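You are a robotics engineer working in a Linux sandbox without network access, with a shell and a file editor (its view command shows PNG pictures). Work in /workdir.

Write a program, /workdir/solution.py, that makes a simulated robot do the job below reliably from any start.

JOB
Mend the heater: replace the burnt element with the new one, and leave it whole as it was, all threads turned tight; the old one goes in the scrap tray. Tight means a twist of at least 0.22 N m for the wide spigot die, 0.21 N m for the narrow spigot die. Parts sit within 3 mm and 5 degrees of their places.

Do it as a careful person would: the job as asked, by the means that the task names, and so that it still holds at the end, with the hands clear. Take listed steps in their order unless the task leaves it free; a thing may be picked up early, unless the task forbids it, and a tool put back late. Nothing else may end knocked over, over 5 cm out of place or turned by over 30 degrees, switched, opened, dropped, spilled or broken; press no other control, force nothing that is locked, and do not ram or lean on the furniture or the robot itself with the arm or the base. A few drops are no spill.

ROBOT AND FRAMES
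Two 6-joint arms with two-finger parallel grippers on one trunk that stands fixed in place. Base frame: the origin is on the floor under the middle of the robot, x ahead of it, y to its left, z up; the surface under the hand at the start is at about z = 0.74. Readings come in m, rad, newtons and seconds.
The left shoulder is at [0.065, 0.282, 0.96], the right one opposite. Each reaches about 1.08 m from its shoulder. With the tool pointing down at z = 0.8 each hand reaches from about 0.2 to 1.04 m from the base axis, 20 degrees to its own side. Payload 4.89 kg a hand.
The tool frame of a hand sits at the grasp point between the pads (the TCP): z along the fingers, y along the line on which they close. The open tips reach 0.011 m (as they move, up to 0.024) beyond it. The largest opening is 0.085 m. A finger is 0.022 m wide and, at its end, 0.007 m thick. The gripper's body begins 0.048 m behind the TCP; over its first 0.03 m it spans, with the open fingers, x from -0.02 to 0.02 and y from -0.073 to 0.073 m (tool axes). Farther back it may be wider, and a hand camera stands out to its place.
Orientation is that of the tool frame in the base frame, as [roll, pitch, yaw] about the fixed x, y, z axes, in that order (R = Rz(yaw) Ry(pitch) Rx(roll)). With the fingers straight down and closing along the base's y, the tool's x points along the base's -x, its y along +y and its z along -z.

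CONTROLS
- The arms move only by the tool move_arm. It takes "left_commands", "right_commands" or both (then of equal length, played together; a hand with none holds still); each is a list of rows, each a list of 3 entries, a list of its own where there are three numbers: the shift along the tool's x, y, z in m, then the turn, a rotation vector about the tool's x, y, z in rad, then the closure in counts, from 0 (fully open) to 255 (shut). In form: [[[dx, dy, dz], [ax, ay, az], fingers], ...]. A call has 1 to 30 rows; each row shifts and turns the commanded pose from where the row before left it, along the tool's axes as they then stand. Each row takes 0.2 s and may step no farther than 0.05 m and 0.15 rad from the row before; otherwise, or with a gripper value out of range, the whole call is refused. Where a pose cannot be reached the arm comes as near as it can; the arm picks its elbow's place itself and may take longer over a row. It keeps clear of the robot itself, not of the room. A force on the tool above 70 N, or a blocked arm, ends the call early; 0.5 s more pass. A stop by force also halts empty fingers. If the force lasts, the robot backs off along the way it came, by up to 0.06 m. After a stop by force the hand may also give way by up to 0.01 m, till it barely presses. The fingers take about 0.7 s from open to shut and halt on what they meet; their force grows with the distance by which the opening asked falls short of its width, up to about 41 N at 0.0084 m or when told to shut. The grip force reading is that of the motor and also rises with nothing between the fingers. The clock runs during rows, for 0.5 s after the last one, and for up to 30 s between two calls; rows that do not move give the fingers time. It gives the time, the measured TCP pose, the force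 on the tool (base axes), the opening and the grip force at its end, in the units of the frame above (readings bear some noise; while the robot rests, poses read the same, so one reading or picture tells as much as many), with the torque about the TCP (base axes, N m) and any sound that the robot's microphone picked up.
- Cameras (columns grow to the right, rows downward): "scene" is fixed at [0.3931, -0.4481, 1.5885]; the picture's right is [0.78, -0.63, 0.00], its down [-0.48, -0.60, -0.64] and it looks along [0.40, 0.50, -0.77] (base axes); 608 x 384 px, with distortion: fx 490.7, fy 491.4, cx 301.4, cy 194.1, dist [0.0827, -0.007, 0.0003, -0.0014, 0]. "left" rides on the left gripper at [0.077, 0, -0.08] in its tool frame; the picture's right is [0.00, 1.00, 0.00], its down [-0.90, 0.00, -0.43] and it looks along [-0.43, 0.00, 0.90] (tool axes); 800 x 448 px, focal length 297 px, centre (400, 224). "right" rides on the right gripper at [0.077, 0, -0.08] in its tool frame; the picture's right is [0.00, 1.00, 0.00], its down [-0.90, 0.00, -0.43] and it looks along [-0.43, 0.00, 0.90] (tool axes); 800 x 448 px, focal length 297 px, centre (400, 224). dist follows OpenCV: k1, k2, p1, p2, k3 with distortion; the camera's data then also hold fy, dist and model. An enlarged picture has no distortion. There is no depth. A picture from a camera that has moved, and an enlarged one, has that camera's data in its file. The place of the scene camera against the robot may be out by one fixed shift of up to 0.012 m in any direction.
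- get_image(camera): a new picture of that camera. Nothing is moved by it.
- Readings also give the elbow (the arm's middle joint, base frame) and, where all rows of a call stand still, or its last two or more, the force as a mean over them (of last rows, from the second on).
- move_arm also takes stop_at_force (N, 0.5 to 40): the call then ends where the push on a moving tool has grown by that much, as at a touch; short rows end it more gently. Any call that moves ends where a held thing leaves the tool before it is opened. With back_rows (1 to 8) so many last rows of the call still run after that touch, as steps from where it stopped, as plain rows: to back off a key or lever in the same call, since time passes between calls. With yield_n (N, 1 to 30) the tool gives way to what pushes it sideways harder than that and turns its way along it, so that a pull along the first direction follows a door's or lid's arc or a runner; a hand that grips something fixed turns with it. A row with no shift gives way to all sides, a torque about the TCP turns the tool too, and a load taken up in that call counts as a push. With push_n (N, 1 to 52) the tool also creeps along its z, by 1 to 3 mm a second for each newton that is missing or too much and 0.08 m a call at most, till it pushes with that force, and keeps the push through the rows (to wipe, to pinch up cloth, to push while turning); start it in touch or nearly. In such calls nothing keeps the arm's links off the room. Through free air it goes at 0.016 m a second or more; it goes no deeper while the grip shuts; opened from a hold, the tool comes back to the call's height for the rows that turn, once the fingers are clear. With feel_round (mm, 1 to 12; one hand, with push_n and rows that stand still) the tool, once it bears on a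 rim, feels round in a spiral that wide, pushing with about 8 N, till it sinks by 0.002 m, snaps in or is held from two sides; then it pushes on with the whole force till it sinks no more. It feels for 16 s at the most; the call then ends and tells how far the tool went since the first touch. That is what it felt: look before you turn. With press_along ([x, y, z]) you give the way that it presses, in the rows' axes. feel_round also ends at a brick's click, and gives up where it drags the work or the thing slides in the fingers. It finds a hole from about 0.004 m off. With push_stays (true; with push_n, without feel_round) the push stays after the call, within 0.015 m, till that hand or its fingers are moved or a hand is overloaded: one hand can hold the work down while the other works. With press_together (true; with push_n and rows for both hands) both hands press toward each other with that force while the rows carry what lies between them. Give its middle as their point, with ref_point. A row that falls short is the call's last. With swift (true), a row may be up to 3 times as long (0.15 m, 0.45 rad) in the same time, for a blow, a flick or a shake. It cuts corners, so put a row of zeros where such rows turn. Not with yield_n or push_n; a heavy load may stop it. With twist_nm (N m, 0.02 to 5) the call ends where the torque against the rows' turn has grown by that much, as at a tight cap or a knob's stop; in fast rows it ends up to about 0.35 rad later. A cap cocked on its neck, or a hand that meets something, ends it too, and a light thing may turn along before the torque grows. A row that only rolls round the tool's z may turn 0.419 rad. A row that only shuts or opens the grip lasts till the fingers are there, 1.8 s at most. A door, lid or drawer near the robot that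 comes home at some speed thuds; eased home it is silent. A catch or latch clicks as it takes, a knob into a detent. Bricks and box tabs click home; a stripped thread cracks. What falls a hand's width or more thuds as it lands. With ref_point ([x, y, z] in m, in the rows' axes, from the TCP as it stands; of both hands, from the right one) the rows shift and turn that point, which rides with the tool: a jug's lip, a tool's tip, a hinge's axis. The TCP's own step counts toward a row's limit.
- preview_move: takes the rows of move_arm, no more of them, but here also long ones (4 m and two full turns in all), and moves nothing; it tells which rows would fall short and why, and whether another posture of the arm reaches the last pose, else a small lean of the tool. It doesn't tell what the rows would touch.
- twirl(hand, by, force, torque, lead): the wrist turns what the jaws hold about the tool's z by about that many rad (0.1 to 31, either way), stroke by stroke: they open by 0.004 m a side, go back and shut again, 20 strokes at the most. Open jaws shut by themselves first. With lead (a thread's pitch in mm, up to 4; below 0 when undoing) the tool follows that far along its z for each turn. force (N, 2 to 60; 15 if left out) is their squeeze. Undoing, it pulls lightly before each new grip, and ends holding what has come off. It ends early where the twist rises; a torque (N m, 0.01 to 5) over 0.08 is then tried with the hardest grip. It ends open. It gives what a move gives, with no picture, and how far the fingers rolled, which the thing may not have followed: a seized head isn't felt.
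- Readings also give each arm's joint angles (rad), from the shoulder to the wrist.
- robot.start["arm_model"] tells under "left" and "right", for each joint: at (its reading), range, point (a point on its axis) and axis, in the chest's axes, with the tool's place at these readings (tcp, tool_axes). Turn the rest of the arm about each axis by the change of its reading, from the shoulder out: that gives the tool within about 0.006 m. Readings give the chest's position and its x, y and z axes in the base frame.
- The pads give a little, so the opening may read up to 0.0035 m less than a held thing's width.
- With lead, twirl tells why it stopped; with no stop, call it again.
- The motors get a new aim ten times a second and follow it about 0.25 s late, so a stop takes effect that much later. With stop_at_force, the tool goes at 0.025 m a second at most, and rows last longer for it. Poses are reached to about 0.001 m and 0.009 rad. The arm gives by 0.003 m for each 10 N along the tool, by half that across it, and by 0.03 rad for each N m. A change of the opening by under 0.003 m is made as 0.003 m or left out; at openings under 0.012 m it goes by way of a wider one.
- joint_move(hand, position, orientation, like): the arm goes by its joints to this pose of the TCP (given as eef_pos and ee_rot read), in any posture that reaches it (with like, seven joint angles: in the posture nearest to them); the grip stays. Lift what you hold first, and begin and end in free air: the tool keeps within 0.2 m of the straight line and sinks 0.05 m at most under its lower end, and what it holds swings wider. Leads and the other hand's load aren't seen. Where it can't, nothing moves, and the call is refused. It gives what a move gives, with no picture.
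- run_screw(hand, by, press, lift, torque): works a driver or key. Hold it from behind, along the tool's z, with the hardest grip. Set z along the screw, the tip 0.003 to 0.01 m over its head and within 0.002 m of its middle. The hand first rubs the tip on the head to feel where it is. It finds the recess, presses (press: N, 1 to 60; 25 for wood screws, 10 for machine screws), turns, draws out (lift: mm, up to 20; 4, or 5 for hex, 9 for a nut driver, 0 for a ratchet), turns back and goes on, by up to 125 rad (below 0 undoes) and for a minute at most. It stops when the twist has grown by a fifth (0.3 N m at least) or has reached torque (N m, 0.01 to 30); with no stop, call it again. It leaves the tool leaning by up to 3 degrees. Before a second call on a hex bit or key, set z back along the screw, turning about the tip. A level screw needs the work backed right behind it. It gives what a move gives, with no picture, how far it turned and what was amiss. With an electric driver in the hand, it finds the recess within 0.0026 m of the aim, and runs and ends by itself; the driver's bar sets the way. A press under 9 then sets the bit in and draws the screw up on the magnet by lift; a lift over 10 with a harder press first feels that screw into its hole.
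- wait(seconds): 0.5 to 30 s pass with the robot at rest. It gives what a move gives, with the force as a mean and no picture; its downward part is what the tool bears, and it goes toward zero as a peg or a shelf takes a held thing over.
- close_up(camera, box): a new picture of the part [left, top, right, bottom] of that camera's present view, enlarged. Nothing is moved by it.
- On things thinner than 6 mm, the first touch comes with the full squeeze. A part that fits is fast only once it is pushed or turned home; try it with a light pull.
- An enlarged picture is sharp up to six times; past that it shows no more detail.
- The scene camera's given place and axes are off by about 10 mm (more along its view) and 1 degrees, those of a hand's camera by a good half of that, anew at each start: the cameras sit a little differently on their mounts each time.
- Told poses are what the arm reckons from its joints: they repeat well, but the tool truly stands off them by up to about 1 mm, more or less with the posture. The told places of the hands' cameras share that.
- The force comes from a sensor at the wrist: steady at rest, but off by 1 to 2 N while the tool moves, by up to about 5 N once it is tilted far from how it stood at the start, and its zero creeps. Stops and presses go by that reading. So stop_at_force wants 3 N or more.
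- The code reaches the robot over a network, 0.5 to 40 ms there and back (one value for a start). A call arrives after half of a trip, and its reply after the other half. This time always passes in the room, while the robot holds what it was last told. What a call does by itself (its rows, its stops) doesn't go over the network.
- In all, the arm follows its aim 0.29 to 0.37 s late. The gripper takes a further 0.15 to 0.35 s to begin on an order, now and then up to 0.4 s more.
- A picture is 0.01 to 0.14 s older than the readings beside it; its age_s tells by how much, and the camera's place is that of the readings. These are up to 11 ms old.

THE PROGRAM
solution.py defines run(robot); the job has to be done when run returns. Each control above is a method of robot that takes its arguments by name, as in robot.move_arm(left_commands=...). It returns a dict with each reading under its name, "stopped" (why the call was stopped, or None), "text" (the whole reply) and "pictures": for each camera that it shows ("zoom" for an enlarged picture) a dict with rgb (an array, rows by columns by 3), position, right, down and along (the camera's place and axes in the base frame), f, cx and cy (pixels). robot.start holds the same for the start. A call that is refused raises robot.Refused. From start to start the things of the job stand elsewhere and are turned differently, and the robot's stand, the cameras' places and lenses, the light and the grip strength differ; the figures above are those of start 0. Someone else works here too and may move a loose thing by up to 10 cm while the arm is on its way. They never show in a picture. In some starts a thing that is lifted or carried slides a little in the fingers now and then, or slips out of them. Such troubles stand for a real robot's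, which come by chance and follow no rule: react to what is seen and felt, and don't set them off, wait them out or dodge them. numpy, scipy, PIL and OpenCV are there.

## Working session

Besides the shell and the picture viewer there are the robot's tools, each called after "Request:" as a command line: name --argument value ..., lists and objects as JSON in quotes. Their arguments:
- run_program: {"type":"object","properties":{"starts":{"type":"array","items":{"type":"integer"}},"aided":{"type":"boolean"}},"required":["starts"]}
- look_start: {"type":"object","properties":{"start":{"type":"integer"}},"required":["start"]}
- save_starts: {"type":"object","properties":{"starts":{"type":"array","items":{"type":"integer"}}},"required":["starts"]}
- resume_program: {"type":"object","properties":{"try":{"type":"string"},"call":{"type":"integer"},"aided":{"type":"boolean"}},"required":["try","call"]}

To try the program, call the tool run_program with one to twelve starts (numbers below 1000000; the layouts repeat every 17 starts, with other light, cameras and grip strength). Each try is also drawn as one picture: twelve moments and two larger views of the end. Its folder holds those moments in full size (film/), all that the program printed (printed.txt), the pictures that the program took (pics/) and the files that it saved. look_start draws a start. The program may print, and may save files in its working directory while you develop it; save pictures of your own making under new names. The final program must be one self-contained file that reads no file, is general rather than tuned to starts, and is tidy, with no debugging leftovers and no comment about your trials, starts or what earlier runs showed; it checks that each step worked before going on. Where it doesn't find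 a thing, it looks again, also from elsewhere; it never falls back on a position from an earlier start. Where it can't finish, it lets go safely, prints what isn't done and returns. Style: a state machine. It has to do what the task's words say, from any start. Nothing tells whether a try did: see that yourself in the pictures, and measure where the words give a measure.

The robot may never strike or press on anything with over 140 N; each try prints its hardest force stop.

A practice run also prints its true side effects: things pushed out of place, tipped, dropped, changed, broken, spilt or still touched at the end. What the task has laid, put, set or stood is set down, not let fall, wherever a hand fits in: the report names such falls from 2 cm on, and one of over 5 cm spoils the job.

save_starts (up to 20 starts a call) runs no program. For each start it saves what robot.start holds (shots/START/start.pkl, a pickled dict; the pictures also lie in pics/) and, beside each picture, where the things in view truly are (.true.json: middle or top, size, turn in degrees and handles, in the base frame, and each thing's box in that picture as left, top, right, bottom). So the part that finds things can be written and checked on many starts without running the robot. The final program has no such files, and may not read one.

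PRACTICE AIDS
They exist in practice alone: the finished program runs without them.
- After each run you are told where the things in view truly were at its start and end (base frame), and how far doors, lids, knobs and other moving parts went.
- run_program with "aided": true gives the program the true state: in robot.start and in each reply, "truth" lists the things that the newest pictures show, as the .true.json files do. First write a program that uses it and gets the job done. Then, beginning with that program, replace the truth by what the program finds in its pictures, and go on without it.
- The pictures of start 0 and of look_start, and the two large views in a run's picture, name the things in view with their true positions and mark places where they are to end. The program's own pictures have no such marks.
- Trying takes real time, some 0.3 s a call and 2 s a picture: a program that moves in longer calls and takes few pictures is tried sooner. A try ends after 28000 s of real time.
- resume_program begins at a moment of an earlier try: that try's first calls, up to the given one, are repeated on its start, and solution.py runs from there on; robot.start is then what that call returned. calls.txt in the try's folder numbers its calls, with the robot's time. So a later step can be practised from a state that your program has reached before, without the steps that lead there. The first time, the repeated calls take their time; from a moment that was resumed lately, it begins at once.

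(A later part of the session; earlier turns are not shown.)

```bash
cd /workdir/dev && head -n 330 p6_job.py
```

```text
# ---------------------------------------------------------------- the job

THREAD_PITCH = 1.25 * MM
THREAD_TURNS = 4
TIGHT_TWIST = 0.33
PAD_GIVE = 0.6 * MM
HOLD_DOWN_FORCE = 38
CLIP_FORCE = 52
CLEAR_HEIGHT = TABLE_LEVEL + 0.13
HEATER_LEVEL = TABLE_LEVEL + BOARD_THICKNESS + FIXTURE_HEIGHT
MOST_TROUBLES = 25
MOST_REPEATS = 8
MOST_MOVES = 60

# How much too high or low a thing may seem to a camera whose mount is not yet known.
FALSE_LEVELS = [pose(Z * z * MM) for z in range(-20, 21, 5)]

State = enum.Enum("State", """SURVEY CALIBRATE FIND_LEAFLET TAKE_STOCK CHOOSE PLAN MAKE_ROOM PUSH SIGHT AIM TAKE
    UNSCREW UNCLIP LIFT SET_DOWN SEAT SCREW TIGHTEN CLIP VERIFY CHECK RECOVER GIVE_UP END""")
Goal = enum.Enum("Goal", "MAT TRAY HEATER")


class Job:
    """The state machine. Each state is a method that returns the next state or raises Trouble.

    One part at a time is taken to a goal: the mat, the scrap tray or its seat on the heater.
    """

    def __init__(self, robot):
        self.left, self.right = self.arms = [Arm(robot, "left"), Arm(robot, "right")]
        self.bench = Bench(self.arms)
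        self.arm = self.right
        self.part = self.goal = self.grasp = self.place = None
        self.sighted = False
        self.moves = 0
        self.troubles = collections.Counter()
        self.failures = collections.Counter()
        self.zero = self.zero_twist = 0.0

    def run(self, state=State.SURVEY):
        while state is not State.END:
            note_state(self, state)  #DEV
            try:
                state = getattr(self, state.name.lower())()
            except (Trouble, self.arm.robot.Refused) as trouble:
                print(f"{state.name}: {trouble}")
                state = self.after(trouble)

    def after(self, trouble):
        self.troubles[str(trouble)] += 1
        if self.grasp:
            self.failures[self.manner(self.arm, self.grasp)] += 1
        hopeless = sum(self.troubles.values()) >= MOST_TROUBLES or self.troubles[str(trouble)] >= MOST_REPEATS
        return State.GIVE_UP if hopeless else State.RECOVER

    # -- looking

    def other(self, arm):
        return self.left if arm is self.right else self.right

    def send_to_rest(self, arm):
        if distance(arm.tool, arm.rest) > 0.03:
            self.bench.travel(arm, arm.rest)

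    def go(self, arm, goal):
        self.send_to_rest(self.other(arm))
        self.bench.travel(arm, goal)

    def look_from(self, arm, tool, target, points=None):
        """Takes a picture from this tool pose or, if that cannot be had, from one drawn back."""
        self.send_to_rest(self.other(arm))
        self.bench.travel(arm, self.bench.vantage(arm, tool, target))
        return arm.picture(points)

    def look_closely(self, arm, thing, T, tool):
        """Two enlarged views, side by side, from above a thing at pose T, with the yaw of the tool pose."""
        corners = thing.corners(T)
        low, high = corners.min(0), corners.max(0)
        top = np.array([*(low + high)[:2] / 2, high[2]])
        above = pose(top + Z * (0.045 + 0.3 * np.linalg.norm(high - low)), facing_down(lean_and_yaw(tool)[1]))
        aside = above[:3, 1] * math.copysign(0.04, above[:3, 1] @ (arm.pivots[0] - top))
        return [self.look_from(arm, moved(above, shift), top, corners) for shift in (aside, 0)]

    def measure(self, arm, thing, tool):
        """Measures a loose thing where it should be. If it is not there, it counts as lost."""
        fit = self.bench.fit_loose(self.look_closely(arm, thing, thing.pose, tool), thing, thing.pose)
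        if fit:
            thing.find(fit.pose)
        else:
            thing.lose()
        return fit is not None

    def measure_heater(self, arm, tool):
        bench, heater = self.bench, self.bench.heater
        view = self.look_from(arm, tool, np.array([*tool[:2, 3], heater.pose[2, 3]]), heater.corners())
        guess = flat_pose(*heater.pose[:2, 3], arm.heater_level, heading(heater.pose))
        fit = (bench.fit([view], heater, (guess, IN_FIXTURE), reach=3 * MM)
               or bench.spot([view], heater, guess[:3, 3], 0.03, IN_FIXTURE))
        if fit is None:
            raise Trouble("the heater does not look as it should")
        bench.update_heater(fit.pose)

    def sightings(self, thing):
        """Looks for a loose thing, first where it was lost, then all over the bench; yields what may be it."""
        bench = self.bench
        spots = list(apply(bench.heater.pose, [(-0.25, -0.03, 0), (-0.25, -0.17, 0), (0, 0.1, 0), (0.25, -0.03, 0),
                                               (-0.25, 0.14, 0), (0.25, 0.14, 0), (0, -0.12, 0)]))
        was_lost = thing.last_pose is not None
        if was_lost:
            spots.insert(0, thing.corners(thing.last_pose).mean(0))
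        for x, y, _ in spots:
            spot, views = np.array([x, y, bench.mat_level]), []
            arm = min(self.arms, key=lambda a: np.linalg.norm(a.pivots[0] - spot) - 0.1 * (a is self.arm))
            arm.set_gap(GAPS[-1])
            for yaw in np.radians((0, 80, -80)):
                try:
                    views.append(self.look_from(arm, pose(spot + Z * 0.18, facing_down(yaw)), spot))
                except Trouble:
                    continue
                yield arm, bench.spot(views[-1:], thing, spot, 0.22, lies=thing.rests())
            if was_lost and views and thing in bench.parts:
                yield arm, bench.spot(views, thing, spot, 0.1, lies=thing.tumbles())

    def hunt(self, thing):
        """Finds a loose thing: each sighting gets a close look, till one leaves no doubt."""
        best = None
        for arm, fit in self.sightings(thing):
            try:
                fit = fit and self.bench.fit_loose(self.look_closely(arm, thing, fit.pose, arm.tool), thing, fit.pose)
            except Trouble:
                continue
            if fit and (best is None or fit.quality > best.quality):
                best = fit
            if best and best.quality > SURE_FIT:
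                break
        if best is None:
            raise Trouble(f"the {thing.name} is not to be found")
        thing.find(best.pose)

    # -- getting to know the bench

    def survey(self):
        """Finds the heater. The board lies round it, and the leaflet stands behind the board."""
        bench, heater = self.bench, self.bench.heater
        heater.yaws = ANY_YAW
        for view in self.overviews():
            fit = bench.spot([view], heater, (0.75, 0, HEATER_LEVEL), 0.4, ROUGH, FALSE_LEVELS[1::3])
            if fit is None:
                continue
            centre = fit.pose[:3, 3]
            over = pose((centre[0] - 0.08, centre[1], 1.06), DOWN)
            view = self.look_from(self.right, over, centre, apply(fit.pose, heater.shape.corners * 1.3))
            fit = bench.spot([view], heater, (*centre[:2], HEATER_LEVEL), 0.05, ROUGH, FALSE_LEVELS)
            if fit and fit.quality > SURE_FIT:
                yaw = heading(fit.pose)
                heater.yaws = (yaw - 0.06, yaw + 0.06)
                bench.update_heater(flat_pose(*fit.pose[:2, 3], HEATER_LEVEL, yaw))
                behind = flat_pose(0, BOARD[0, 1] - 0.015, TABLE_LEVEL - HEATER_LEVEL, -math.pi / 2)
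                bench.leaflet.pose = heater.pose @ behind
                return State.CALIBRATE
        raise Trouble("the heater is not to be found")

    def overviews(self):
        for arm in self.arms[::-1]:
            yield arm.picture()
        for arm, x, y in ((self.right, 0.65, -0.1), (self.left, 0.72, 0.15), (self.right, 0.5, 0)):
            self.go(arm, pose((x, y, 1.08), rot(Y, -0.2) @ DOWN))
            yield arm.picture()

    def calibrate(self):
        """Finds how each hand's camera really sits, from views of the heater and a touch on it."""
        for arm in self.arms:
            if arm.heater_level is None:
                self.calibrate_arm(arm)
        return State.FIND_LEAFLET

    def calibrate_arm(self, arm):
        bench, heater = self.bench, self.bench.heater
        arm.set_gap(GAPS[-1])
        views, sightings = [], []
        for along, yaw, height in ((0, 90, 95), (-0.045, 0, 140), (0.045, 0, 95), (0, 0, 52), (0, -90, 75)):
            target = apply(heater.pose, (along, 0, 0.03))
            tool = pose(target + Z * (height + sum(self.troubles.values()) % 4 * 7) * MM, facing_down(math.radians(yaw)))
            view = self.look_from(arm, tool, target, heater.corners())
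            fit = bench.spot([view], heater, heater.pose[:3, 3], 0.04, ROUGH, FALSE_LEVELS)
            if fit and fit.quality > SURE_FIT:
                views.append(bench.view_for(view, heater))
                sightings.append(view.project(heater.corners(fit.pose)))
        if len(views) < 3:
            raise Trouble(f"the {arm.side} camera does not make out the heater")
        bench.update_heater(reconcile(heater, heater.pose, views, sightings).pose)
        level = self.feel_heater_level(arm)
        fit = reconcile(heater, moved(heater.pose, Z * (level - heater.pose[2, 3])), views, sightings)
        note_calibration(arm, views, heater, fit)  #DEV
        arm.mount_error, arm.heater_level = fit.mount_error, level
        bench.update_heater(fit.pose)

    def feel_heater_level(self, arm):
        expected = fingertips_on(self.bench.shield if arm is self.right else self.bench.narrow)
        arm.bear_down(7, self.touch(arm, expected))
        level = self.bench.heater.pose[2, 3] + arm.position[2] - expected[2, 3] + PAD_GIVE
        arm.shift(Z * 0.02)
        arm.set_gap(GAPS[-1])
        return level

    def touch(self, arm, tool):
        """Comes down with shut fingers till they bear near this pose. Returns the force's zero."""
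        over = moved(tool, Z * 0.014)
        if arm.position[2] < over[2, 3]:
            arm.shift(Z * (over[2, 3] - arm.position[2]))
        arm.set_gap(0)
        self.bench.travel(arm, over)
        arm.settle(over)
        zero = arm.force[2]
        if not arm.lower(tool[2, 3] - 0.012, 0.024):
            raise Trouble(f"the {arm.side} hand has felt nothing")
        return zero

    def find_leaflet(self):
        """Measures where the leaflet stands, since the hands must keep off it."""
        bench, arm, leaflet = self.bench, self.right, self.bench.leaflet
        foot, back = leaflet.pose[:3, 3], heading(leaflet.pose)
        leaflet.yaws = (back - 0.14, back + 0.14)
        for aside in (-0.04, 0.04, -0.12):
            self.go(arm, pose((foot[0] - 0.24, foot[1] + aside, 1.05), rot(Y, -0.55) @ DOWN))
            fit = bench.spot([arm.picture()], leaflet, foot, 0.1, ROUGH)
            if fit:
                leaflet.find(flat_pose(*fit.pose[:2, 3], foot[2], heading(fit.pose)))
                break
        return State.TAKE_STOCK

    def take_stock(self):
        for thing in [self.bench.tray] + self.bench.parts:
            if thing.pose is None:
                self.hunt(thing)
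        return State.CHOOSE

    # -- choosing a move

    def choose(self):
        """Parts come off from the top down and go on from the bottom up; strays are cleared away first."""
        bench = self.bench
        to_do = [part for part in bench.parts if not part.finished]
        self.moves += 1
        if self.moves > MOST_MOVES:
            return State.GIVE_UP
        if not to_do:
            return State.CHECK
        self.sighted = False
        for part in to_do:
            if not part.mounted and bench.is_on_seat(part, part.pose, part.stands_proud):
                bench.mark(part, mounted=True)
                if part is to_do[0] and part is not bench.burnt:
                    self.part, self.goal = part, Goal.HEATER
                    return State.PLAN if part.threaded else State.CLIP if part is bench.shield else State.VERIFY
        strays = [part for part in to_do if not part.mounted and not bench.lies_well(part)]
        in_the_way = [part for part in to_do if part.mounted] + sorted(strays, key=lambda part: part is self.part)
        self.part = in_the_way[-1] if in_the_way else to_do[0]
        self.goal = Goal.TRAY if self.part is bench.burnt else Goal.MAT if in_the_way else Goal.HEATER
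        return State.PLAN

    def destinations(self):
        """Goals with their places: the part's own goal, and failing that the mat."""
        bench, part = self.bench, self.part
        if self.goal is not Goal.MAT:
            yield self.goal, bench.tray_spots(part) if self.goal is Goal.TRAY else [bench.seat_of(part)]
        for lie in part.lies():
            yield Goal.MAT, list(bench.free_spots(part, lie))

    def manner(self, arm, grasp):
        return self.part, arm, grasp.lean, grasp.yaw

    def suits(self, arm, grasp, goal):
        """Whether the part can be taken in this way, for what is then to be done with it."""
        bench, part = self.bench, self.part
        if (part.mounted or goal is Goal.HEATER) and (grasp.cost > MAKESHIFT_COST or part.threaded and grasp.lean):
            return False
        if part is bench.shield and part.mounted:
            helping = apply(hold_down_pose(bench.heater), arm.body(0).points)
            if clearance(helping, arm.body(grasp.opening).solids_at(part.pose @ grasp.tool)) < 0.012:
                return False
        return bench.can_work(arm, part, part.pose, grasp)

    def find_way(self):
        """Looks for a hand, a grasp and a place that all go together; what has failed twice comes later."""
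        bench, part = self.bench, self.part

        def cost(option):
            arm, grasp = option
            return grasp.cost + 25 * (arm.side != part.side) + 50 * (self.failures[self.manner(arm, grasp)] // 2)

        options, suits = sorted(itertools.product(self.arms, part.grasps), key=cost), {}
        for goal, places in self.destinations():
            for n, (arm, grasp) in enumerate(options):
                if (n, goal) not in suits:
                    suits[n, goal] = self.suits(arm, grasp, goal)
                place = self.first_workable(arm, grasp, places) if suits[n, goal] else None
                if place is not None:
                    self.sighted &= arm is self.arm
                    self.arm, self.grasp, self.goal, self.place = arm, grasp, goal, place
                    return True
        return False

    def first_workable(self, arm, grasp, places):
        return next((place for place in places if self.bench.can_work(arm, self.part, place, grasp)), None)

    def plan(self):
        if not self.find_way():
            return State.MAKE_ROOM
        return State.AIM if self.sighted or self.goal is Goal.MAT else State.SIGHT

    def make_room(self):
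        """No hand can get at the part. Its loose neighbours are carried off; failing that it is pushed."""
        bench, part = self.bench, self.part
        if part is bench.burnt and bench.is_in_tray(part):
            part.finished = True
            return State.CHOOSE
        bench.shunned = part.shape.solids_at(part.pose)
        for neighbour in bench.neighbours(part):
            self.part, self.goal = neighbour, Goal.MAT
            if self.find_way():
                return State.AIM
        self.part, bench.shunned = part, []
        if part.mounted:
            raise Trouble(f"no hand can take the {part.name}")
        return State.PUSH

    def push(self):
```

```bash
cd /workdir/dev && tail -n +331 p6_job.py
```

```text
        """Slides the part into the open with the shut fingertips."""
        bench, part = self.bench, self.part
        arms = sorted(self.arms, key=lambda arm: np.linalg.norm(arm.pivots[0] - part.pose[:3, 3]))
        for shift, arm in itertools.product(bench.ways_out(part), arms):
            start = bench.pushing_start(arm, part, shift)
            if start is not None:
                break
        else:
            part.lose()
            raise Trouble(f"no hand can get at the {part.name}")
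        self.arm = arm
        arm.set_gap(0)
        self.go(arm, moved(start, Z * 0.04))
        if not arm.lower(start[2, 3], 0.01):
            arm.shift(shift * 1.1, step=4 * MM, stop_at_force=8)
            part.pose = moved(part.pose, arm.position - start[:3, 3])
            arm.shift(-unit(shift) * 4 * MM)
        part.lose()
        self.clear_hands()
        return State.TAKE_STOCK

    def sight(self):
        """Looks at the place while the hand is still empty."""
        bench, arm = self.bench, self.arm
        arm.set_gap(GAPS[-1])
        tool = moved(bench.lifted(self.part, self.place) @ self.grasp.tool, Z * 0.02)
        if self.goal is Goal.HEATER:
            self.measure_heater(arm, tool)
        elif not self.measure(arm, bench.tray, pose(rotation=DOWN)):
            return State.TAKE_STOCK
        self.sighted = True
        return State.PLAN

    # -- taking a part

    def aim(self):
        """A last look at the part before the fingers go round it."""
        arm, part = self.arm, self.part
        arm.set_gap(self.grasp.opening)
        tool = part.pose @ self.grasp.tool
        if part.mounted:
            self.measure_heater(arm, moved(tool, Z * 0.05))
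        elif not self.measure(arm, part, tool):
            raise Trouble(f"the {part.name} is not where it was")
        if not self.suits(arm, self.grasp, self.goal):
            raise Trouble(f"the {part.name} cannot be taken as planned")
        return State.TAKE

    def take(self):
        bench, arm, part, grasp = self.bench, self.arm, self.part, self.grasp
        tool = part.pose @ grasp.tool
        before = tool @ pose(-Z * grasp.backing)
        bench.travel(arm, before)
        arm.settle(before)
        if not part.mounted and self.see_in_place(4 * MM) is None:
            part.lose()
            raise Trouble(f"the {part.name} is not before the fingers")
        if arm.approach(tool[:3, 3], 0.004) and distance(arm.tool, tool) > 3 * MM:
            raise Trouble(f"the fingers have met something on their way to the {part.name}")
        arm.settle(tool)
        self.grip_at(0)
        if abs(arm.gap - grasp.width) > 4 * MM:
            raise Trouble(f"the fingers have not got the {part.name}")
        gripped = part.pose if part.mounted else self.see_in_place(6 * MM)
        if gripped is None:
            raise Trouble(f"the {part.name} does not sit right in the fingers")
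        part.pose, arm.grip = gripped, inverse(arm.tool) @ gripped
        if part.mounted and part.threaded:
            return State.SCREW if self.goal is Goal.HEATER else State.UNSCREW
        return State.UNCLIP if part.mounted and part is bench.shield else State.LIFT

    def see_in_place(self, leeway):
        """The pose of the part that is being taken, or None if it is seen to be no longer about where it was."""
        part, pivot = self.part, self.grasp.tool
        view = self.arm.picture(part.corners())
        if self.bench.share_in_sight(view, part) < 0.38:
            return part.pose
        fit = self.bench.fit([view], part, (part.pose, BETWEEN_PADS), (part.pose, ASKEW), reach=5 * MM, pivot=pivot)
        return fit.pose if fit and distance(fit.pose @ pivot, part.pose @ pivot) < leeway else None

    def grip_at(self, gap):
        """Notes what the wrist's sensor reads with free fingers, then closes them."""
        self.zero, self.zero_twist = self.arm.force[2], self.arm.torque[2]
        self.arm.set_gap(gap)

    def stroke_back(self, direction, axis, gap, room=2 * math.pi):
        """Opens, winds the wrist back to make room for a stroke in this direction, and grips again."""
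        arm = self.arm
        arm.set_gap(self.grasp.width + 0.01)
        back = min(arm.room_to_roll(-direction), room - arm.room_to_roll(direction))
        if back > 0:
            arm.roll(-direction * back)
        arm.settle(pose((*axis[:2], arm.position[2]), facing_down(lean_and_yaw(arm.tool)[1])))
        self.grip_at(gap)

    def comes_free(self):
        """Tries a light pull; if more than the part's own weight hangs on, gives way again."""
        arm = self.arm
        arm.shift(Z * 3.5 * MM, step=1.5 * MM)
        note('free?', self.zero - arm.force[2])  #DEV
        if self.zero - arm.force[2] < 3.6:
            return True
        arm.shift(-Z * 3.5 * MM, step=1.5 * MM)
        return False

    def unscrew(self):
        arm, part = self.arm, self.part
        turns = 0
        for _ in range(9):
            stroke = arm.room_to_roll(-1)
            if arm.roll(-stroke, THREAD_PITCH):
                raise Trouble(f"the {part.name} does not turn")
            turns += stroke / (2 * math.pi)
            if (turns > THREAD_TURNS + 0.1 or not part.fastened) and self.comes_free():
                return State.LIFT
            self.stroke_back(-1, part.pose[:3, 3], 0)
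        raise Trouble(f"the {part.name} does not come off its thread")

    def unclip(self):
        """One hand holds the heater down beside the shield while the other pulls the shield off."""
        arm, helper = self.arm, self.other(self.arm)
        helper.bear_down(HOLD_DOWN_FORCE, self.touch(helper, hold_down_pose(self.bench.heater)))
        start = arm.position[2]
        for _ in range(18):
            arm.shift(Z * 2 * MM, step=1 * MM)
            note('pull', arm.position, arm.force, arm.gap, arm.text)  #DEV
            if arm.position[2] > start + 7 * MM and self.zero - arm.force[2] < 3:
                break
        else:
            raise Trouble("the heat shield does not come off")
        helper.shift(Z * 0.04, step=8 * MM)
        self.send_to_rest(helper)
        return State.LIFT

    def lift(self):
        bench, arm, part = self.bench, self.arm, self.part
        if not self.comes_free():
            raise Trouble(f"the {part.name} is stuck")
        level = bench.carry_level(part, part.pose)
        arm.held = part
        bench.mark(part, mounted=False)
        self.raise_to(level)
        if not self.see_grip():
            raise Trouble(f"the {part.name} cannot be made out in the fingers")
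        self.raise_to(level)
        return State.SEAT if self.goal is Goal.HEATER else State.SET_DOWN

    def raise_to(self, level):
        arm = self.arm
        rise = level - self.part.corners(arm.tool @ arm.grip)[:, 2].min()
        if rise > 1.5 * MM:
            arm.shift(Z * rise, step=8 * MM)

    def see_grip(self):
        """Sees how the part sits in the fingers by now. Returns whether it could be made out."""
        bench, arm, part = self.bench, self.arm, self.part
        guess, pivot = arm.tool @ arm.grip, inverse(arm.grip)
        views = [arm.picture(part.corners(guess))]
        fit = bench.fit(views, part, (guess, IN_GRIP), (guess, SLID), reach=3 * MM, pivot=pivot)
        if fit is None or fit.quality < SURE_FIT:
            slides = [(arm.tool @ slide @ arm.grip, SLID) for slide in slides_in_fingers()]
            fit = bench.fit(views, part, (guess, IN_GRIP), *slides, pivot=pivot)
        if fit:
            arm.grip = inverse(arm.tool) @ fit.pose
        return fit is not None

    # -- putting a part

    def carry_over(self, place):
        """Brings the part over a place. Returns whether it could be made out there."""
        arm, over = self.arm, self.bench.lifted(self.part, place)
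        self.bench.travel(arm, over @ inverse(arm.grip))
        seen = self.see_grip()
        arm.settle(over @ inverse(arm.grip))
        return seen

    def let_go(self):
        self.arm.let_go(self.grasp.opening)
        self.arm.shift(-self.arm.tool[:3, 2] * self.grasp.backing)

    def set_down(self):
        bench, arm, part = self.bench, self.arm, self.part
        seen = self.carry_over(self.place)
        height = (self.place @ inverse(arm.grip))[2, 3]
        if not arm.lower(height - 0.016, 0.022):
            raise Trouble(f"the {part.name} has met no ground")
        if seen and arm.position[2] > height + 6 * MM:
            bench.shunned += part.shape.solids_at(self.place)
            raise Trouble(f"something lies under the {part.name}")
        part.pose = self.place
        self.let_go()
        return State.VERIFY

    def seat(self):
        bench, arm, part = self.bench, self.arm, self.part
        place = bench.seat_of(part)
        if part.threaded:
            place = place @ flat_pose(0, 0, 0, heading(arm.tool @ arm.grip))
        if not self.carry_over(place):
            raise Trouble(f"the {part.name} cannot be made out in the fingers")
        if part.threaded and np.abs(apply(arm.grip, [(0, 0, 0), (0, 0, 0.03)])[:, :2]).max() > 1.5 * MM:
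            raise Trouble(f"the {part.name} has shifted in the fingers")
        height = (place @ inverse(arm.grip))[2, 3] + part.stands_proud
        arm.has_heard_snap = False
        aim = arm.tool  #DEV
        arm.lower(height - 3 * MM, 0.03)
        note('seat', (arm.position[2] - height) / MM, arm.force)  #DEV
        for _ in range(4):
            if arm.position[2] > height + 1.2 * MM:
                arm.feel_round()
                note('felt', (arm.position[2] - height) / MM, (arm.position - aim[:3, 3]) @ place[:3, :3] / MM, arm.force, arm.text)  #DEV
        if arm.position[2] > height + 1.2 * MM:
            raise Trouble(f"the {part.name} does not go onto its seat")
        arm.held = None
        bench.mark(part, mounted=True, fastened=part is bench.shield and arm.has_heard_snap)
        if part.threaded:
            return State.SCREW
        self.let_go()
        return State.CLIP if part is bench.shield and not part.fastened else State.VERIFY

    def screw(self):
        """Runs the die down its thread, the last half turn slowly, till it begins to bear."""
        arm, part = self.arm, self.part
        arm.shift(-Z * 1 * MM)
        axis, angle, brisk = arm.position.copy(), 0.0, (THREAD_TURNS - 0.5) * 2 * math.pi
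        while angle < brisk + 4 * math.pi:
            if arm.room_to_roll(1) < 0.3:
                self.stroke_back(1, axis, self.grasp.width - 2.5 * MM)
            wrist = arm.wrist
            if angle < brisk - 0.2:
                stopped = arm.roll(min(arm.room_to_roll(1), brisk - angle), THREAD_PITCH, twist_nm=0.15)
            else:
                stopped = arm.roll(min(arm.room_to_roll(1), 1.8), THREAD_PITCH, step=0.06, twist_nm=0.1)
            angle += abs(arm.wrist - wrist)
            note('screw', angle, arm.position, arm.force, arm.torque, arm.wrist, arm.text[:60])  #DEV
            if stopped or abs(arm.torque[2] - self.zero_twist) > 0.12:
                self.bench.mark(part, mounted=True, fastened=True)
                return State.TIGHTEN
        raise Trouble(f"the {part.name} does not take its thread")

    def tighten(self):
        """Grips the die anew, hard, and turns it by small steps till the twist is ample."""
        arm = self.arm
        for _ in range(4):
            self.stroke_back(1, arm.position.copy(), 0, room=1.2)
            for _ in range(40):
                twist = arm.torque[2] - self.zero_twist
                note('tighten', arm.wrist, twist)  #DEV
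                if twist > TIGHT_TWIST:
                    self.let_go()
                    return State.VERIFY
                arm.roll(0.028 if twist < 0.24 else 0.014)
        raise Trouble(f"the {self.part.name} does not get tight")

    def clip(self):
        """Presses the shield home with shut fingertips."""
        arm = self.arm = self.right
        self.send_to_rest(self.left)
        arm.bear_down(CLIP_FORCE, self.touch(arm, fingertips_on(self.part)))
        note('clip', arm.has_heard_snap, arm.position, arm.force, arm.text)  #DEV
        arm.shift(Z * 0.04, step=8 * MM)
        arm.set_gap(GAPS[-1])
        if not arm.has_heard_snap:
            raise Trouble("the heat shield has not snapped home")
        self.bench.mark(self.part, mounted=True, fastened=True)
        return State.VERIFY

    def verify(self):
        """Sees whether the part is where it was meant to go."""
        bench, arm, part = self.bench, self.arm, self.part
        if self.goal is Goal.HEATER:
            fit = bench.fit(self.look_closely(arm, part, part.pose, arm.tool), part, (part.pose, ON_SEAT))
            if fit is None or not bench.is_on_seat(part, fit.pose):
                if not part.fastened:
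                    bench.mark(part, mounted=False)
                    part.lose()
                raise Trouble(f"the {part.name} does not sit on its seat")
            part.finished = True
        elif self.measure(arm, part, arm.tool) and self.goal is Goal.TRAY:
            part.finished = self.measure(arm, bench.tray, arm.tool) and bench.is_in_tray(part)
        return State.TAKE_STOCK

    # -- ending

    def check(self):
        """A last look into the tray and at the whole heater, then the hands withdraw."""
        bench, arm = self.bench, self.right
        arm.set_gap(GAPS[-1])
        if not all(self.measure(arm, thing, arm.rest) for thing in (bench.tray, bench.burnt)):
            return State.TAKE_STOCK
        if not bench.is_in_tray(bench.burnt):
            bench.burnt.finished = False
            return State.CHOOSE
        self.measure_heater(arm, pose(bench.heater.pose[:3, 3] + Z * 0.125, DOWN))
        for arm in self.arms:
            self.send_to_rest(arm)
        print("The heater is mended.")
        return State.END

    def recover(self):
        """Frees the hands. A part that is still held goes to the mat; one that has fallen is looked for."""
        bench, arm, part = self.bench, self.arm, self.part
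        arm.wait()
        if arm.has_lost_part:
            part.pose, arm.held = arm.tool @ arm.grip, None
            part.lose()
        if arm.held:
            part.pose = arm.tool @ arm.grip
            self.raise_to(bench.carry_level(part, part.pose))
            self.grasp, self.goal = self.grasp._replace(tool=inverse(arm.grip)), Goal.MAT
            for _, places in self.destinations():
                self.place = self.first_workable(arm, self.grasp, places)
                if self.place is not None:
                    return State.SET_DOWN
            return State.GIVE_UP
        self.clear_hands()
        return State.SURVEY if any(arm.heater_level is None for arm in self.arms) else State.TAKE_STOCK

    def clear_hands(self):
        if not self.arm.is_shut:
            self.arm.let_go(self.arm.gap + 9 * MM)
        for arm in (self.other(self.arm), self.arm):
            if arm.position[2] < CLEAR_HEIGHT:
                arm.shift(Z * (CLEAR_HEIGHT - arm.position[2]))

    def give_up(self):
        """Lowers what is held till it bears, lets go and withdraws."""
        try:
            if self.arm.held:
                self.arm.held = None
                self.arm.lower(TABLE_LEVEL, 0.1)
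            self.clear_hands()
            for arm in self.arms:
                self.send_to_rest(arm)
        except (Trouble, self.arm.robot.Refused) as trouble:
            print(trouble)
        print("Not done:", ", ".join(part.name for part in self.bench.parts if not part.finished) or "the last check")
        return State.END


def fingertips_on(part):
    """The tool pose that puts the shut fingertips on the middle of a part's top."""
    return pose(apply(part.pose, Z * (part.size[2] + tip_reach(0))), DOWN)


def hold_down_pose(heater):
    """The tool pose, slanting away from the shield, that puts a fingertip's edge on the plate beside it."""
    slant = heater.pose[:3, :3] @ rot(Y, math.radians(35)) @ facing_down(math.pi)
    return pose(apply(heater.pose, (-0.014, 0, 0.024)) - slant @ (0.011, 0, tip_reach(0)), slant)


def reconcile(thing, guess, views, sightings):
    """Fits the thing's pose, at the level of the guess, and the camera's mount to all sightings at once."""
    spread = np.array((0.02, 0.02, 1e-5, 1e-5, 1e-5, 0.1) + MOUNT)

    def misses(x):
        corners = thing.corners(guess @ nudge(x[:6] * spread[:6]))
        mount_error = nudge(x[6:] * spread[6:])
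        return np.concatenate([(view.project(corners, view.told @ mount_error) - seen).ravel() / 10
                               for view, seen in zip(views, sightings)] + [x])

    x = least_squares(misses, np.zeros(12), loss="soft_l1").x * spread
    for view in views:
        view.camera = view.told @ nudge(x[6:])
    fit = Fit(thing.shape, guess @ nudge(x[:6]), views, IN_FIXTURE, 2 * MM, mount_spread=MOUNT)
    if fit.quality < SURE_FIT:
        raise Trouble(f"the views of the {thing.name} disagree")
    return fit


def run(robot):
    Job(robot).run()
```

```bash
cd /workdir/dev && cat p2_parts.py | head -20; ls; cat ed.py; cat t10.py tdrop.py tflip.py; cat chaos.py x1.py
```

```text
# The heater's frame: x towards its nose, z up, the origin under the wide die's stud.

STUD_PITCH = 66
PLATE_SIDE = [(-51.6, 26), (78, 21.3), (92, 15.6), (97.6, 8.8)]


def die_shape(r):
    s = Shape()
    s.arc(0, 0, 30, r - 2)
    s.arc(0, 0, 27.7, r)
    s.arc(0, 0, 10.2, r + 1.35)
    s.arc(0, 0, 0.4, r + 1.35)
    s.arc(0, 0, 0, 4.3, step=1)
    s.line((0, 0, 13), (0, 0, 27), radius=r)
    s.line((0, 0, 0), (0, 0, 10), radius=r + 1.35)
    s.post(0, 0, r, 0, 27.7)
    s.post(0, 0, r + 1.35, 0, 10.2)
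    s.post(0, 0, r - 2, 27.7, 30)
b1.py
b2.py
b3.py
b4.py
b5.py
base.py
build.py
bundle.py
cal1.pkl
chaos.py
ck.py
e1.py
e2.py
e3.py
e4.py
ed.py
grid.py
harness.py
lg.py
lib.py
margins.py
old
p0_head.py
p1_shape.py
p2_parts.py
p3_vision.py
p4_arm.py
p5_bench.py
p6_job.py
qs.py
seats.py
showfit.py
t1.py
t10.py
t2.py
t3.py
t4.py
t5.py
t6.py
t7.py
t8.py
t9.py
tcal.py
tdrop.py
tflip.py
trest.py
why.py
x1.py
x2.py
xh.py
def sub(f, a, b, n=1):
    f = '/workdir/dev/' + f; s = open(f).read(); assert a in s, (f, a)
    assert n == 0 or s.count(a) == 1, ('ambiguous', f, a)
    open(f, 'w').write(s.replace(a, b))
def between(f, a, b, new):
    f = '/workdir/dev/' + f; s = open(f).read(); i = s.index(a); j = s.index(b, i + 1) if b else len(s)
    open(f, 'w').write(s[:i] + new + s[j:])
from ck import *
import time
def why_place(b, arm, part, place, g):
    tool = place @ g.tool
    if tool[2, 2] > -0.42: return 'steep'
    before, hand = tool @ pose(-Z * g.backing), arm.body(g.opening).points
    pts = np.vstack([apply(tool, hand), apply(before, hand), apply(tool, arm.body(g.width).points)])
    leaflet = b.leaflet.shape.solids_at(b.leaflet.pose)
    if clearance(pts, b.floor()) < .5 * MM: return 'floor'
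    if clearance(apply(g.tool, hand), part.shape.solids) < .5 * MM: return 'self'
    if clearance(pts, b.solids(but=[part])) < .5 * MM: return 'solids'
    if clearance(pts, leaflet) < .012: return 'leaflet'
    if arm.joints_for(tool) is None: return 'ik'
    if not arm.reaches(tool, b.floor() + leaflet): return 'wrist low'
    return 'ok' if b.can_work(arm, part, place, g) else 'reach2'
if __name__ == '__main__':
  for f in sys.argv[1:]:
    job, *_ = load(f); b = job.bench; p = job.part
    print(f, short(p.pose), p.pose[:3, 2])
    places = list(b.free_spots(p, p.lies()[0]))
    for g in p.grasps:
        if (places[0] @ g.tool)[2, 2] > -.42 or (p.pose @ g.tool)[2, 2] > -.42: continue
        for arm in job.arms:
            w = why_place(b, arm, p, p.pose, g)
            print('  ', g.lean, g.yaw, round(g.cost), arm.side, w, dict(collections.Counter(why_place(b, arm, p, T, g) for T in places[::3])) if w == 'ok' else '')
"""offline: random drops, kinematic execution of the plans.  tdrop.py seed count"""
from t4 import *
from why import top, reasons
import copy
VERB = len(sys.argv) > 2
def settle(part, T):
    "what a part released at pose T comes to"
    best = None
    cands = [rot(X, a) for a in (0, math.pi / 2, -math.pi / 2, math.pi - 0.0)] + ([rot(Y, a) for a in (math.pi / 2, -math.pi / 2)] if part.is_stubby else [])
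    if part.threaded: return T
    up = T[2, :3]; R = max(cands, key=lambda R: R[2] @ up + 0.3 * (R[2, 2] > .9))
    S = rot(swing(T[:3, :3] @ R[2], Z), 1) @ T[:3, :3]
    return pose((*T[:2, 3], 0.75), np.eye(3)) @ part.shape.resting(S)
def step(job, log):
    b = job.bench; st = job.choose()
    if st is not State.PLAN: return st
    t0 = time.time(); st = job.plan(); tag = ''
    if st is State.MAKE_ROOM:
        tag = 'room:'; st = job.make_room()
        if st is State.CHOOSE: log.append('accepted'); return st
    p = job.part
    if st is State.PUSH:
        for shift, arm in itertools.product(b.ways_out(p), job.arms):
            if b.pushing_start(arm, p, shift) is not None: break
        else: raise Trouble('no push')
        p.pose = moved(p.pose, shift); log.append('PUSH %s %s %.0fs' % (p.name, (shift * 1000).round(), time.time() - t0)); return st
    g = job.grasp
    log.append('%s%s>%s(%d,%d,w%d) %.0fs' % (tag, p.name.split()[0], job.goal.name, g.lean, g.yaw, g.width * 1000, time.time() - t0) + short(job.place) * VERB)
    b.mark(p, job.goal is Goal.HEATER, job.goal is Goal.HEATER)
    if not p.mounted: p.find(job.place if job.goal is Goal.TRAY else settle(p, job.place))
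    p.finished = job.goal is not Goal.MAT
    return st
if __name__ == '__main__':
  for seed in eval(sys.argv[1]):
    rng = np.random.default_rng(seed); n = rng.integers(17); job = make(n); b = job.bench; log = []
    for _ in range(rng.integers(1, 11)): step(job, log)
    p = job.part; p.finished = False; b.mark(p, False)
    while True:
        R = [np.eye(3)] * 2 + ([rot(X, math.pi / 2), rot(X, -math.pi / 2), rot(X, math.pi)] if p.rolls_over else []) + [rot(Y, math.pi / 2)] * int(p.is_stubby)
        R = R[rng.integers(len(R))]
        yaw = math.pi / 2 + (rng.normal(0, .15) if rng.random() < .5 else rng.uniform(-3.2, 3.2))
        T = flat_pose(*(b.heater.pose[:2, 3] + rng.normal(0, (.08, .12))), .75, yaw) @ p.shape.resting(R)
        pts = apply(T, np.vstack([p.outline, p.shape.points])); c = clearance(pts, b.solids(but=[p]))
        if 0 < c < 0.012 and b.is_on_board(pts[:1]): break
    p.find(T); log = []; before = top(job, title=str(seed)); why = reasons(job)
    try:
        for k in range(12):
            if step(job, log) is State.CHECK: res = 'ok'; break
            if p.finished or (job.part is p and b.lies_well(p) and job.goal is Goal.MAT and 'PUSH' not in log[-1]): res = 'ok'; break
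        else: res = 'LOOP'
    except Trouble as e: res = 'FAIL ' + str(e)
    print(seed, res, 'L%d' % n, p.name, short(inverse(b.heater.pose) @ T), log[:7], flush=True)
    if res != 'ok': tile([before, top(job)], 2, '/workdir/pics/drop%d.png' % seed)
from tdrop import *
def why_place(b, arm, part, place, g):
    tool = place @ g.tool
    if tool[2, 2] > -0.42: return 'steep'
    before, hand = tool @ pose(-Z * g.backing), arm.body(g.opening).points
    pts = np.vstack([apply(tool, hand), apply(before, hand), apply(tool, arm.body(g.width).points)])
    leaflet = b.leaflet.shape.solids_at(b.leaflet.pose)
    if clearance(pts, b.floor()) < .5 * MM: return 'floor'
    if clearance(apply(g.tool, hand), part.shape.solids) < .5 * MM: return 'self'
    if clearance(pts, b.solids(but=[part])) < .5 * MM: return 'solids'
    if clearance(pts, leaflet) < .012: return 'leaflet'
    if arm.joints_for(tool) is None: return 'ik'
    if not arm.reaches(tool, b.floor() + leaflet): return 'wrist low'
    return 'ok' if b.can_work(arm, part, place, g) else 'reach2'
import collections
job = make(0); b = job.bench
for p in (b.narrow, b.wide, b.shield):
  b.mark(p, False); job.part = p
  for name, R in (('side', rot(Y, math.pi / 2)), ('wall', rot(X, math.pi / 2)), ('down', rot(X, math.pi))):
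    if p.threaded and name == 'wall': continue
    for yaw in (0, 1.5, 3.1):
        p.find(flat_pose(.68, .2, .75, yaw) @ p.shape.resting(R))
        lie = p.lies()[0 if name != 'down' else 1]; places = list(b.free_spots(p, lie))
        C = collections.Counter(); D = collections.Counter()
        for g in p.grasps:
            if (places[0] @ g.tool)[2, 2] > -.42 or (p.pose @ g.tool)[2, 2] > -.42: continue
            for arm in job.arms:
                w = why_place(b, arm, p, p.pose, g); C[w] += 1
                if w == 'ok' and sum(D.values()) < 600: D.update(why_place(b, arm, p, T, g) for T in places[::3])
        print(p.name, name, yaw, dict(C), '->', dict(D))
  p.find(flat_pose(.7, -.45, .75))
# dev only: drop carried parts at random points to exercise recovery
import random
CHAOS = types.SimpleNamespace(rng=None, drops=0, p=0.4, most=5)
_follow = Arm.follow
def follow(self, path):
    if CHAOS.rng is None: CHAOS.rng = random.Random(SEED + int(self.robot.start['pictures']['left']['rgb'][::7, ::7].astype(int).sum()))
    if self.held and len(path) > 5 and CHAOS.drops < CHAOS.most and CHAOS.rng.random() < CHAOS.p:
        CHAOS.drops += 1
        steps = [offset(a, b) for a, b in zip(path, path[1:])]
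        k = CHAOS.rng.randrange(1, min(6, len(steps))) if CHAOS.rng.random() < 0.5 else CHAOS.rng.randrange(1, len(steps))
        log('      CHAOS drop', self.held.name, 'at row', k, 'of', len(steps))
        wide = round(float(np.interp(self.gap + 0.012, GAPS, CLOSURES)))
        rows = [[list(map(float, s[:3])), list(map(float, s[3:])), 255 if i < k else wide] for i, s in enumerate(steps[:k + 2])] + [[[0, 0, 0], [0, 0, 0], wide]] * 2
        held, self.held, self.closure = self.held, None, wide
        for i in range(0, len(rows), 30): self.read(self.robot.move_arm(**{self.side + '_commands': rows[i:i + 30]}))
        self.shift(Z * 0.035)
        self.held = held
        self.grip = inverse(self.tool) @ moved(self.tool @ self.grip, -Z * 0.035)
        self.set_gap(0)
    _follow(self, path)
Arm.follow = follow
SEED = 2
def renew(job):
    old = job.bench; new = Bench(job.arms)
    for a, b in zip(old.parts + [old.tray, old.leaflet, old.heater], new.parts + [new.tray, new.leaflet, new.heater]):
        keep = {k: a.__dict__[k] for k in ('pose', 'mounted', 'fastened', 'finished', 'lost_at') if k in a.__dict__}
        a.__dict__.update(b.__dict__); a.__dict__.update(keep)
    for k, v in new.__dict__.items():
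        if k not in old.__dict__ or k in ('grooved', 'fixture'): old.__dict__[k] = v
    old.update_heater()

def on_resume(job, state):
    renew(job)

def on_state(job, state):
    if state is State.VERIFY and job.part is job.bench.narrow and job.goal is Goal.HEATER:
        arm = job.arm
        arm.shift(-Z * 0.028); arm.roll(min(arm.room_to_roll(1) - 1.5, -0.01))
        zero = arm.torque[2]; arm.set_gap(0)
        for k in range(14):
            arm.roll(0.01); note('retighten', arm.wrist, arm.torque[2] - zero, arm.text)
            if arm.torque[2] - zero > 0.42: break
        arm.let_go(); zero = arm.torque[2]; arm.set_gap(0)
        for k in range(16):
            arm.roll(-0.01); note('undo', arm.wrist, arm.torque[2] - zero, arm.text)
        arm.let_go(); zero = arm.torque[2]; arm.set_gap(0)
        for k in range(40):
            arm.roll(0.03); note('strip', arm.wrist, arm.torque[2] - zero, arm.text)
            if 'crack' in arm.text: break
        arm.let_go(); arm.shift(Z * 0.028)
```

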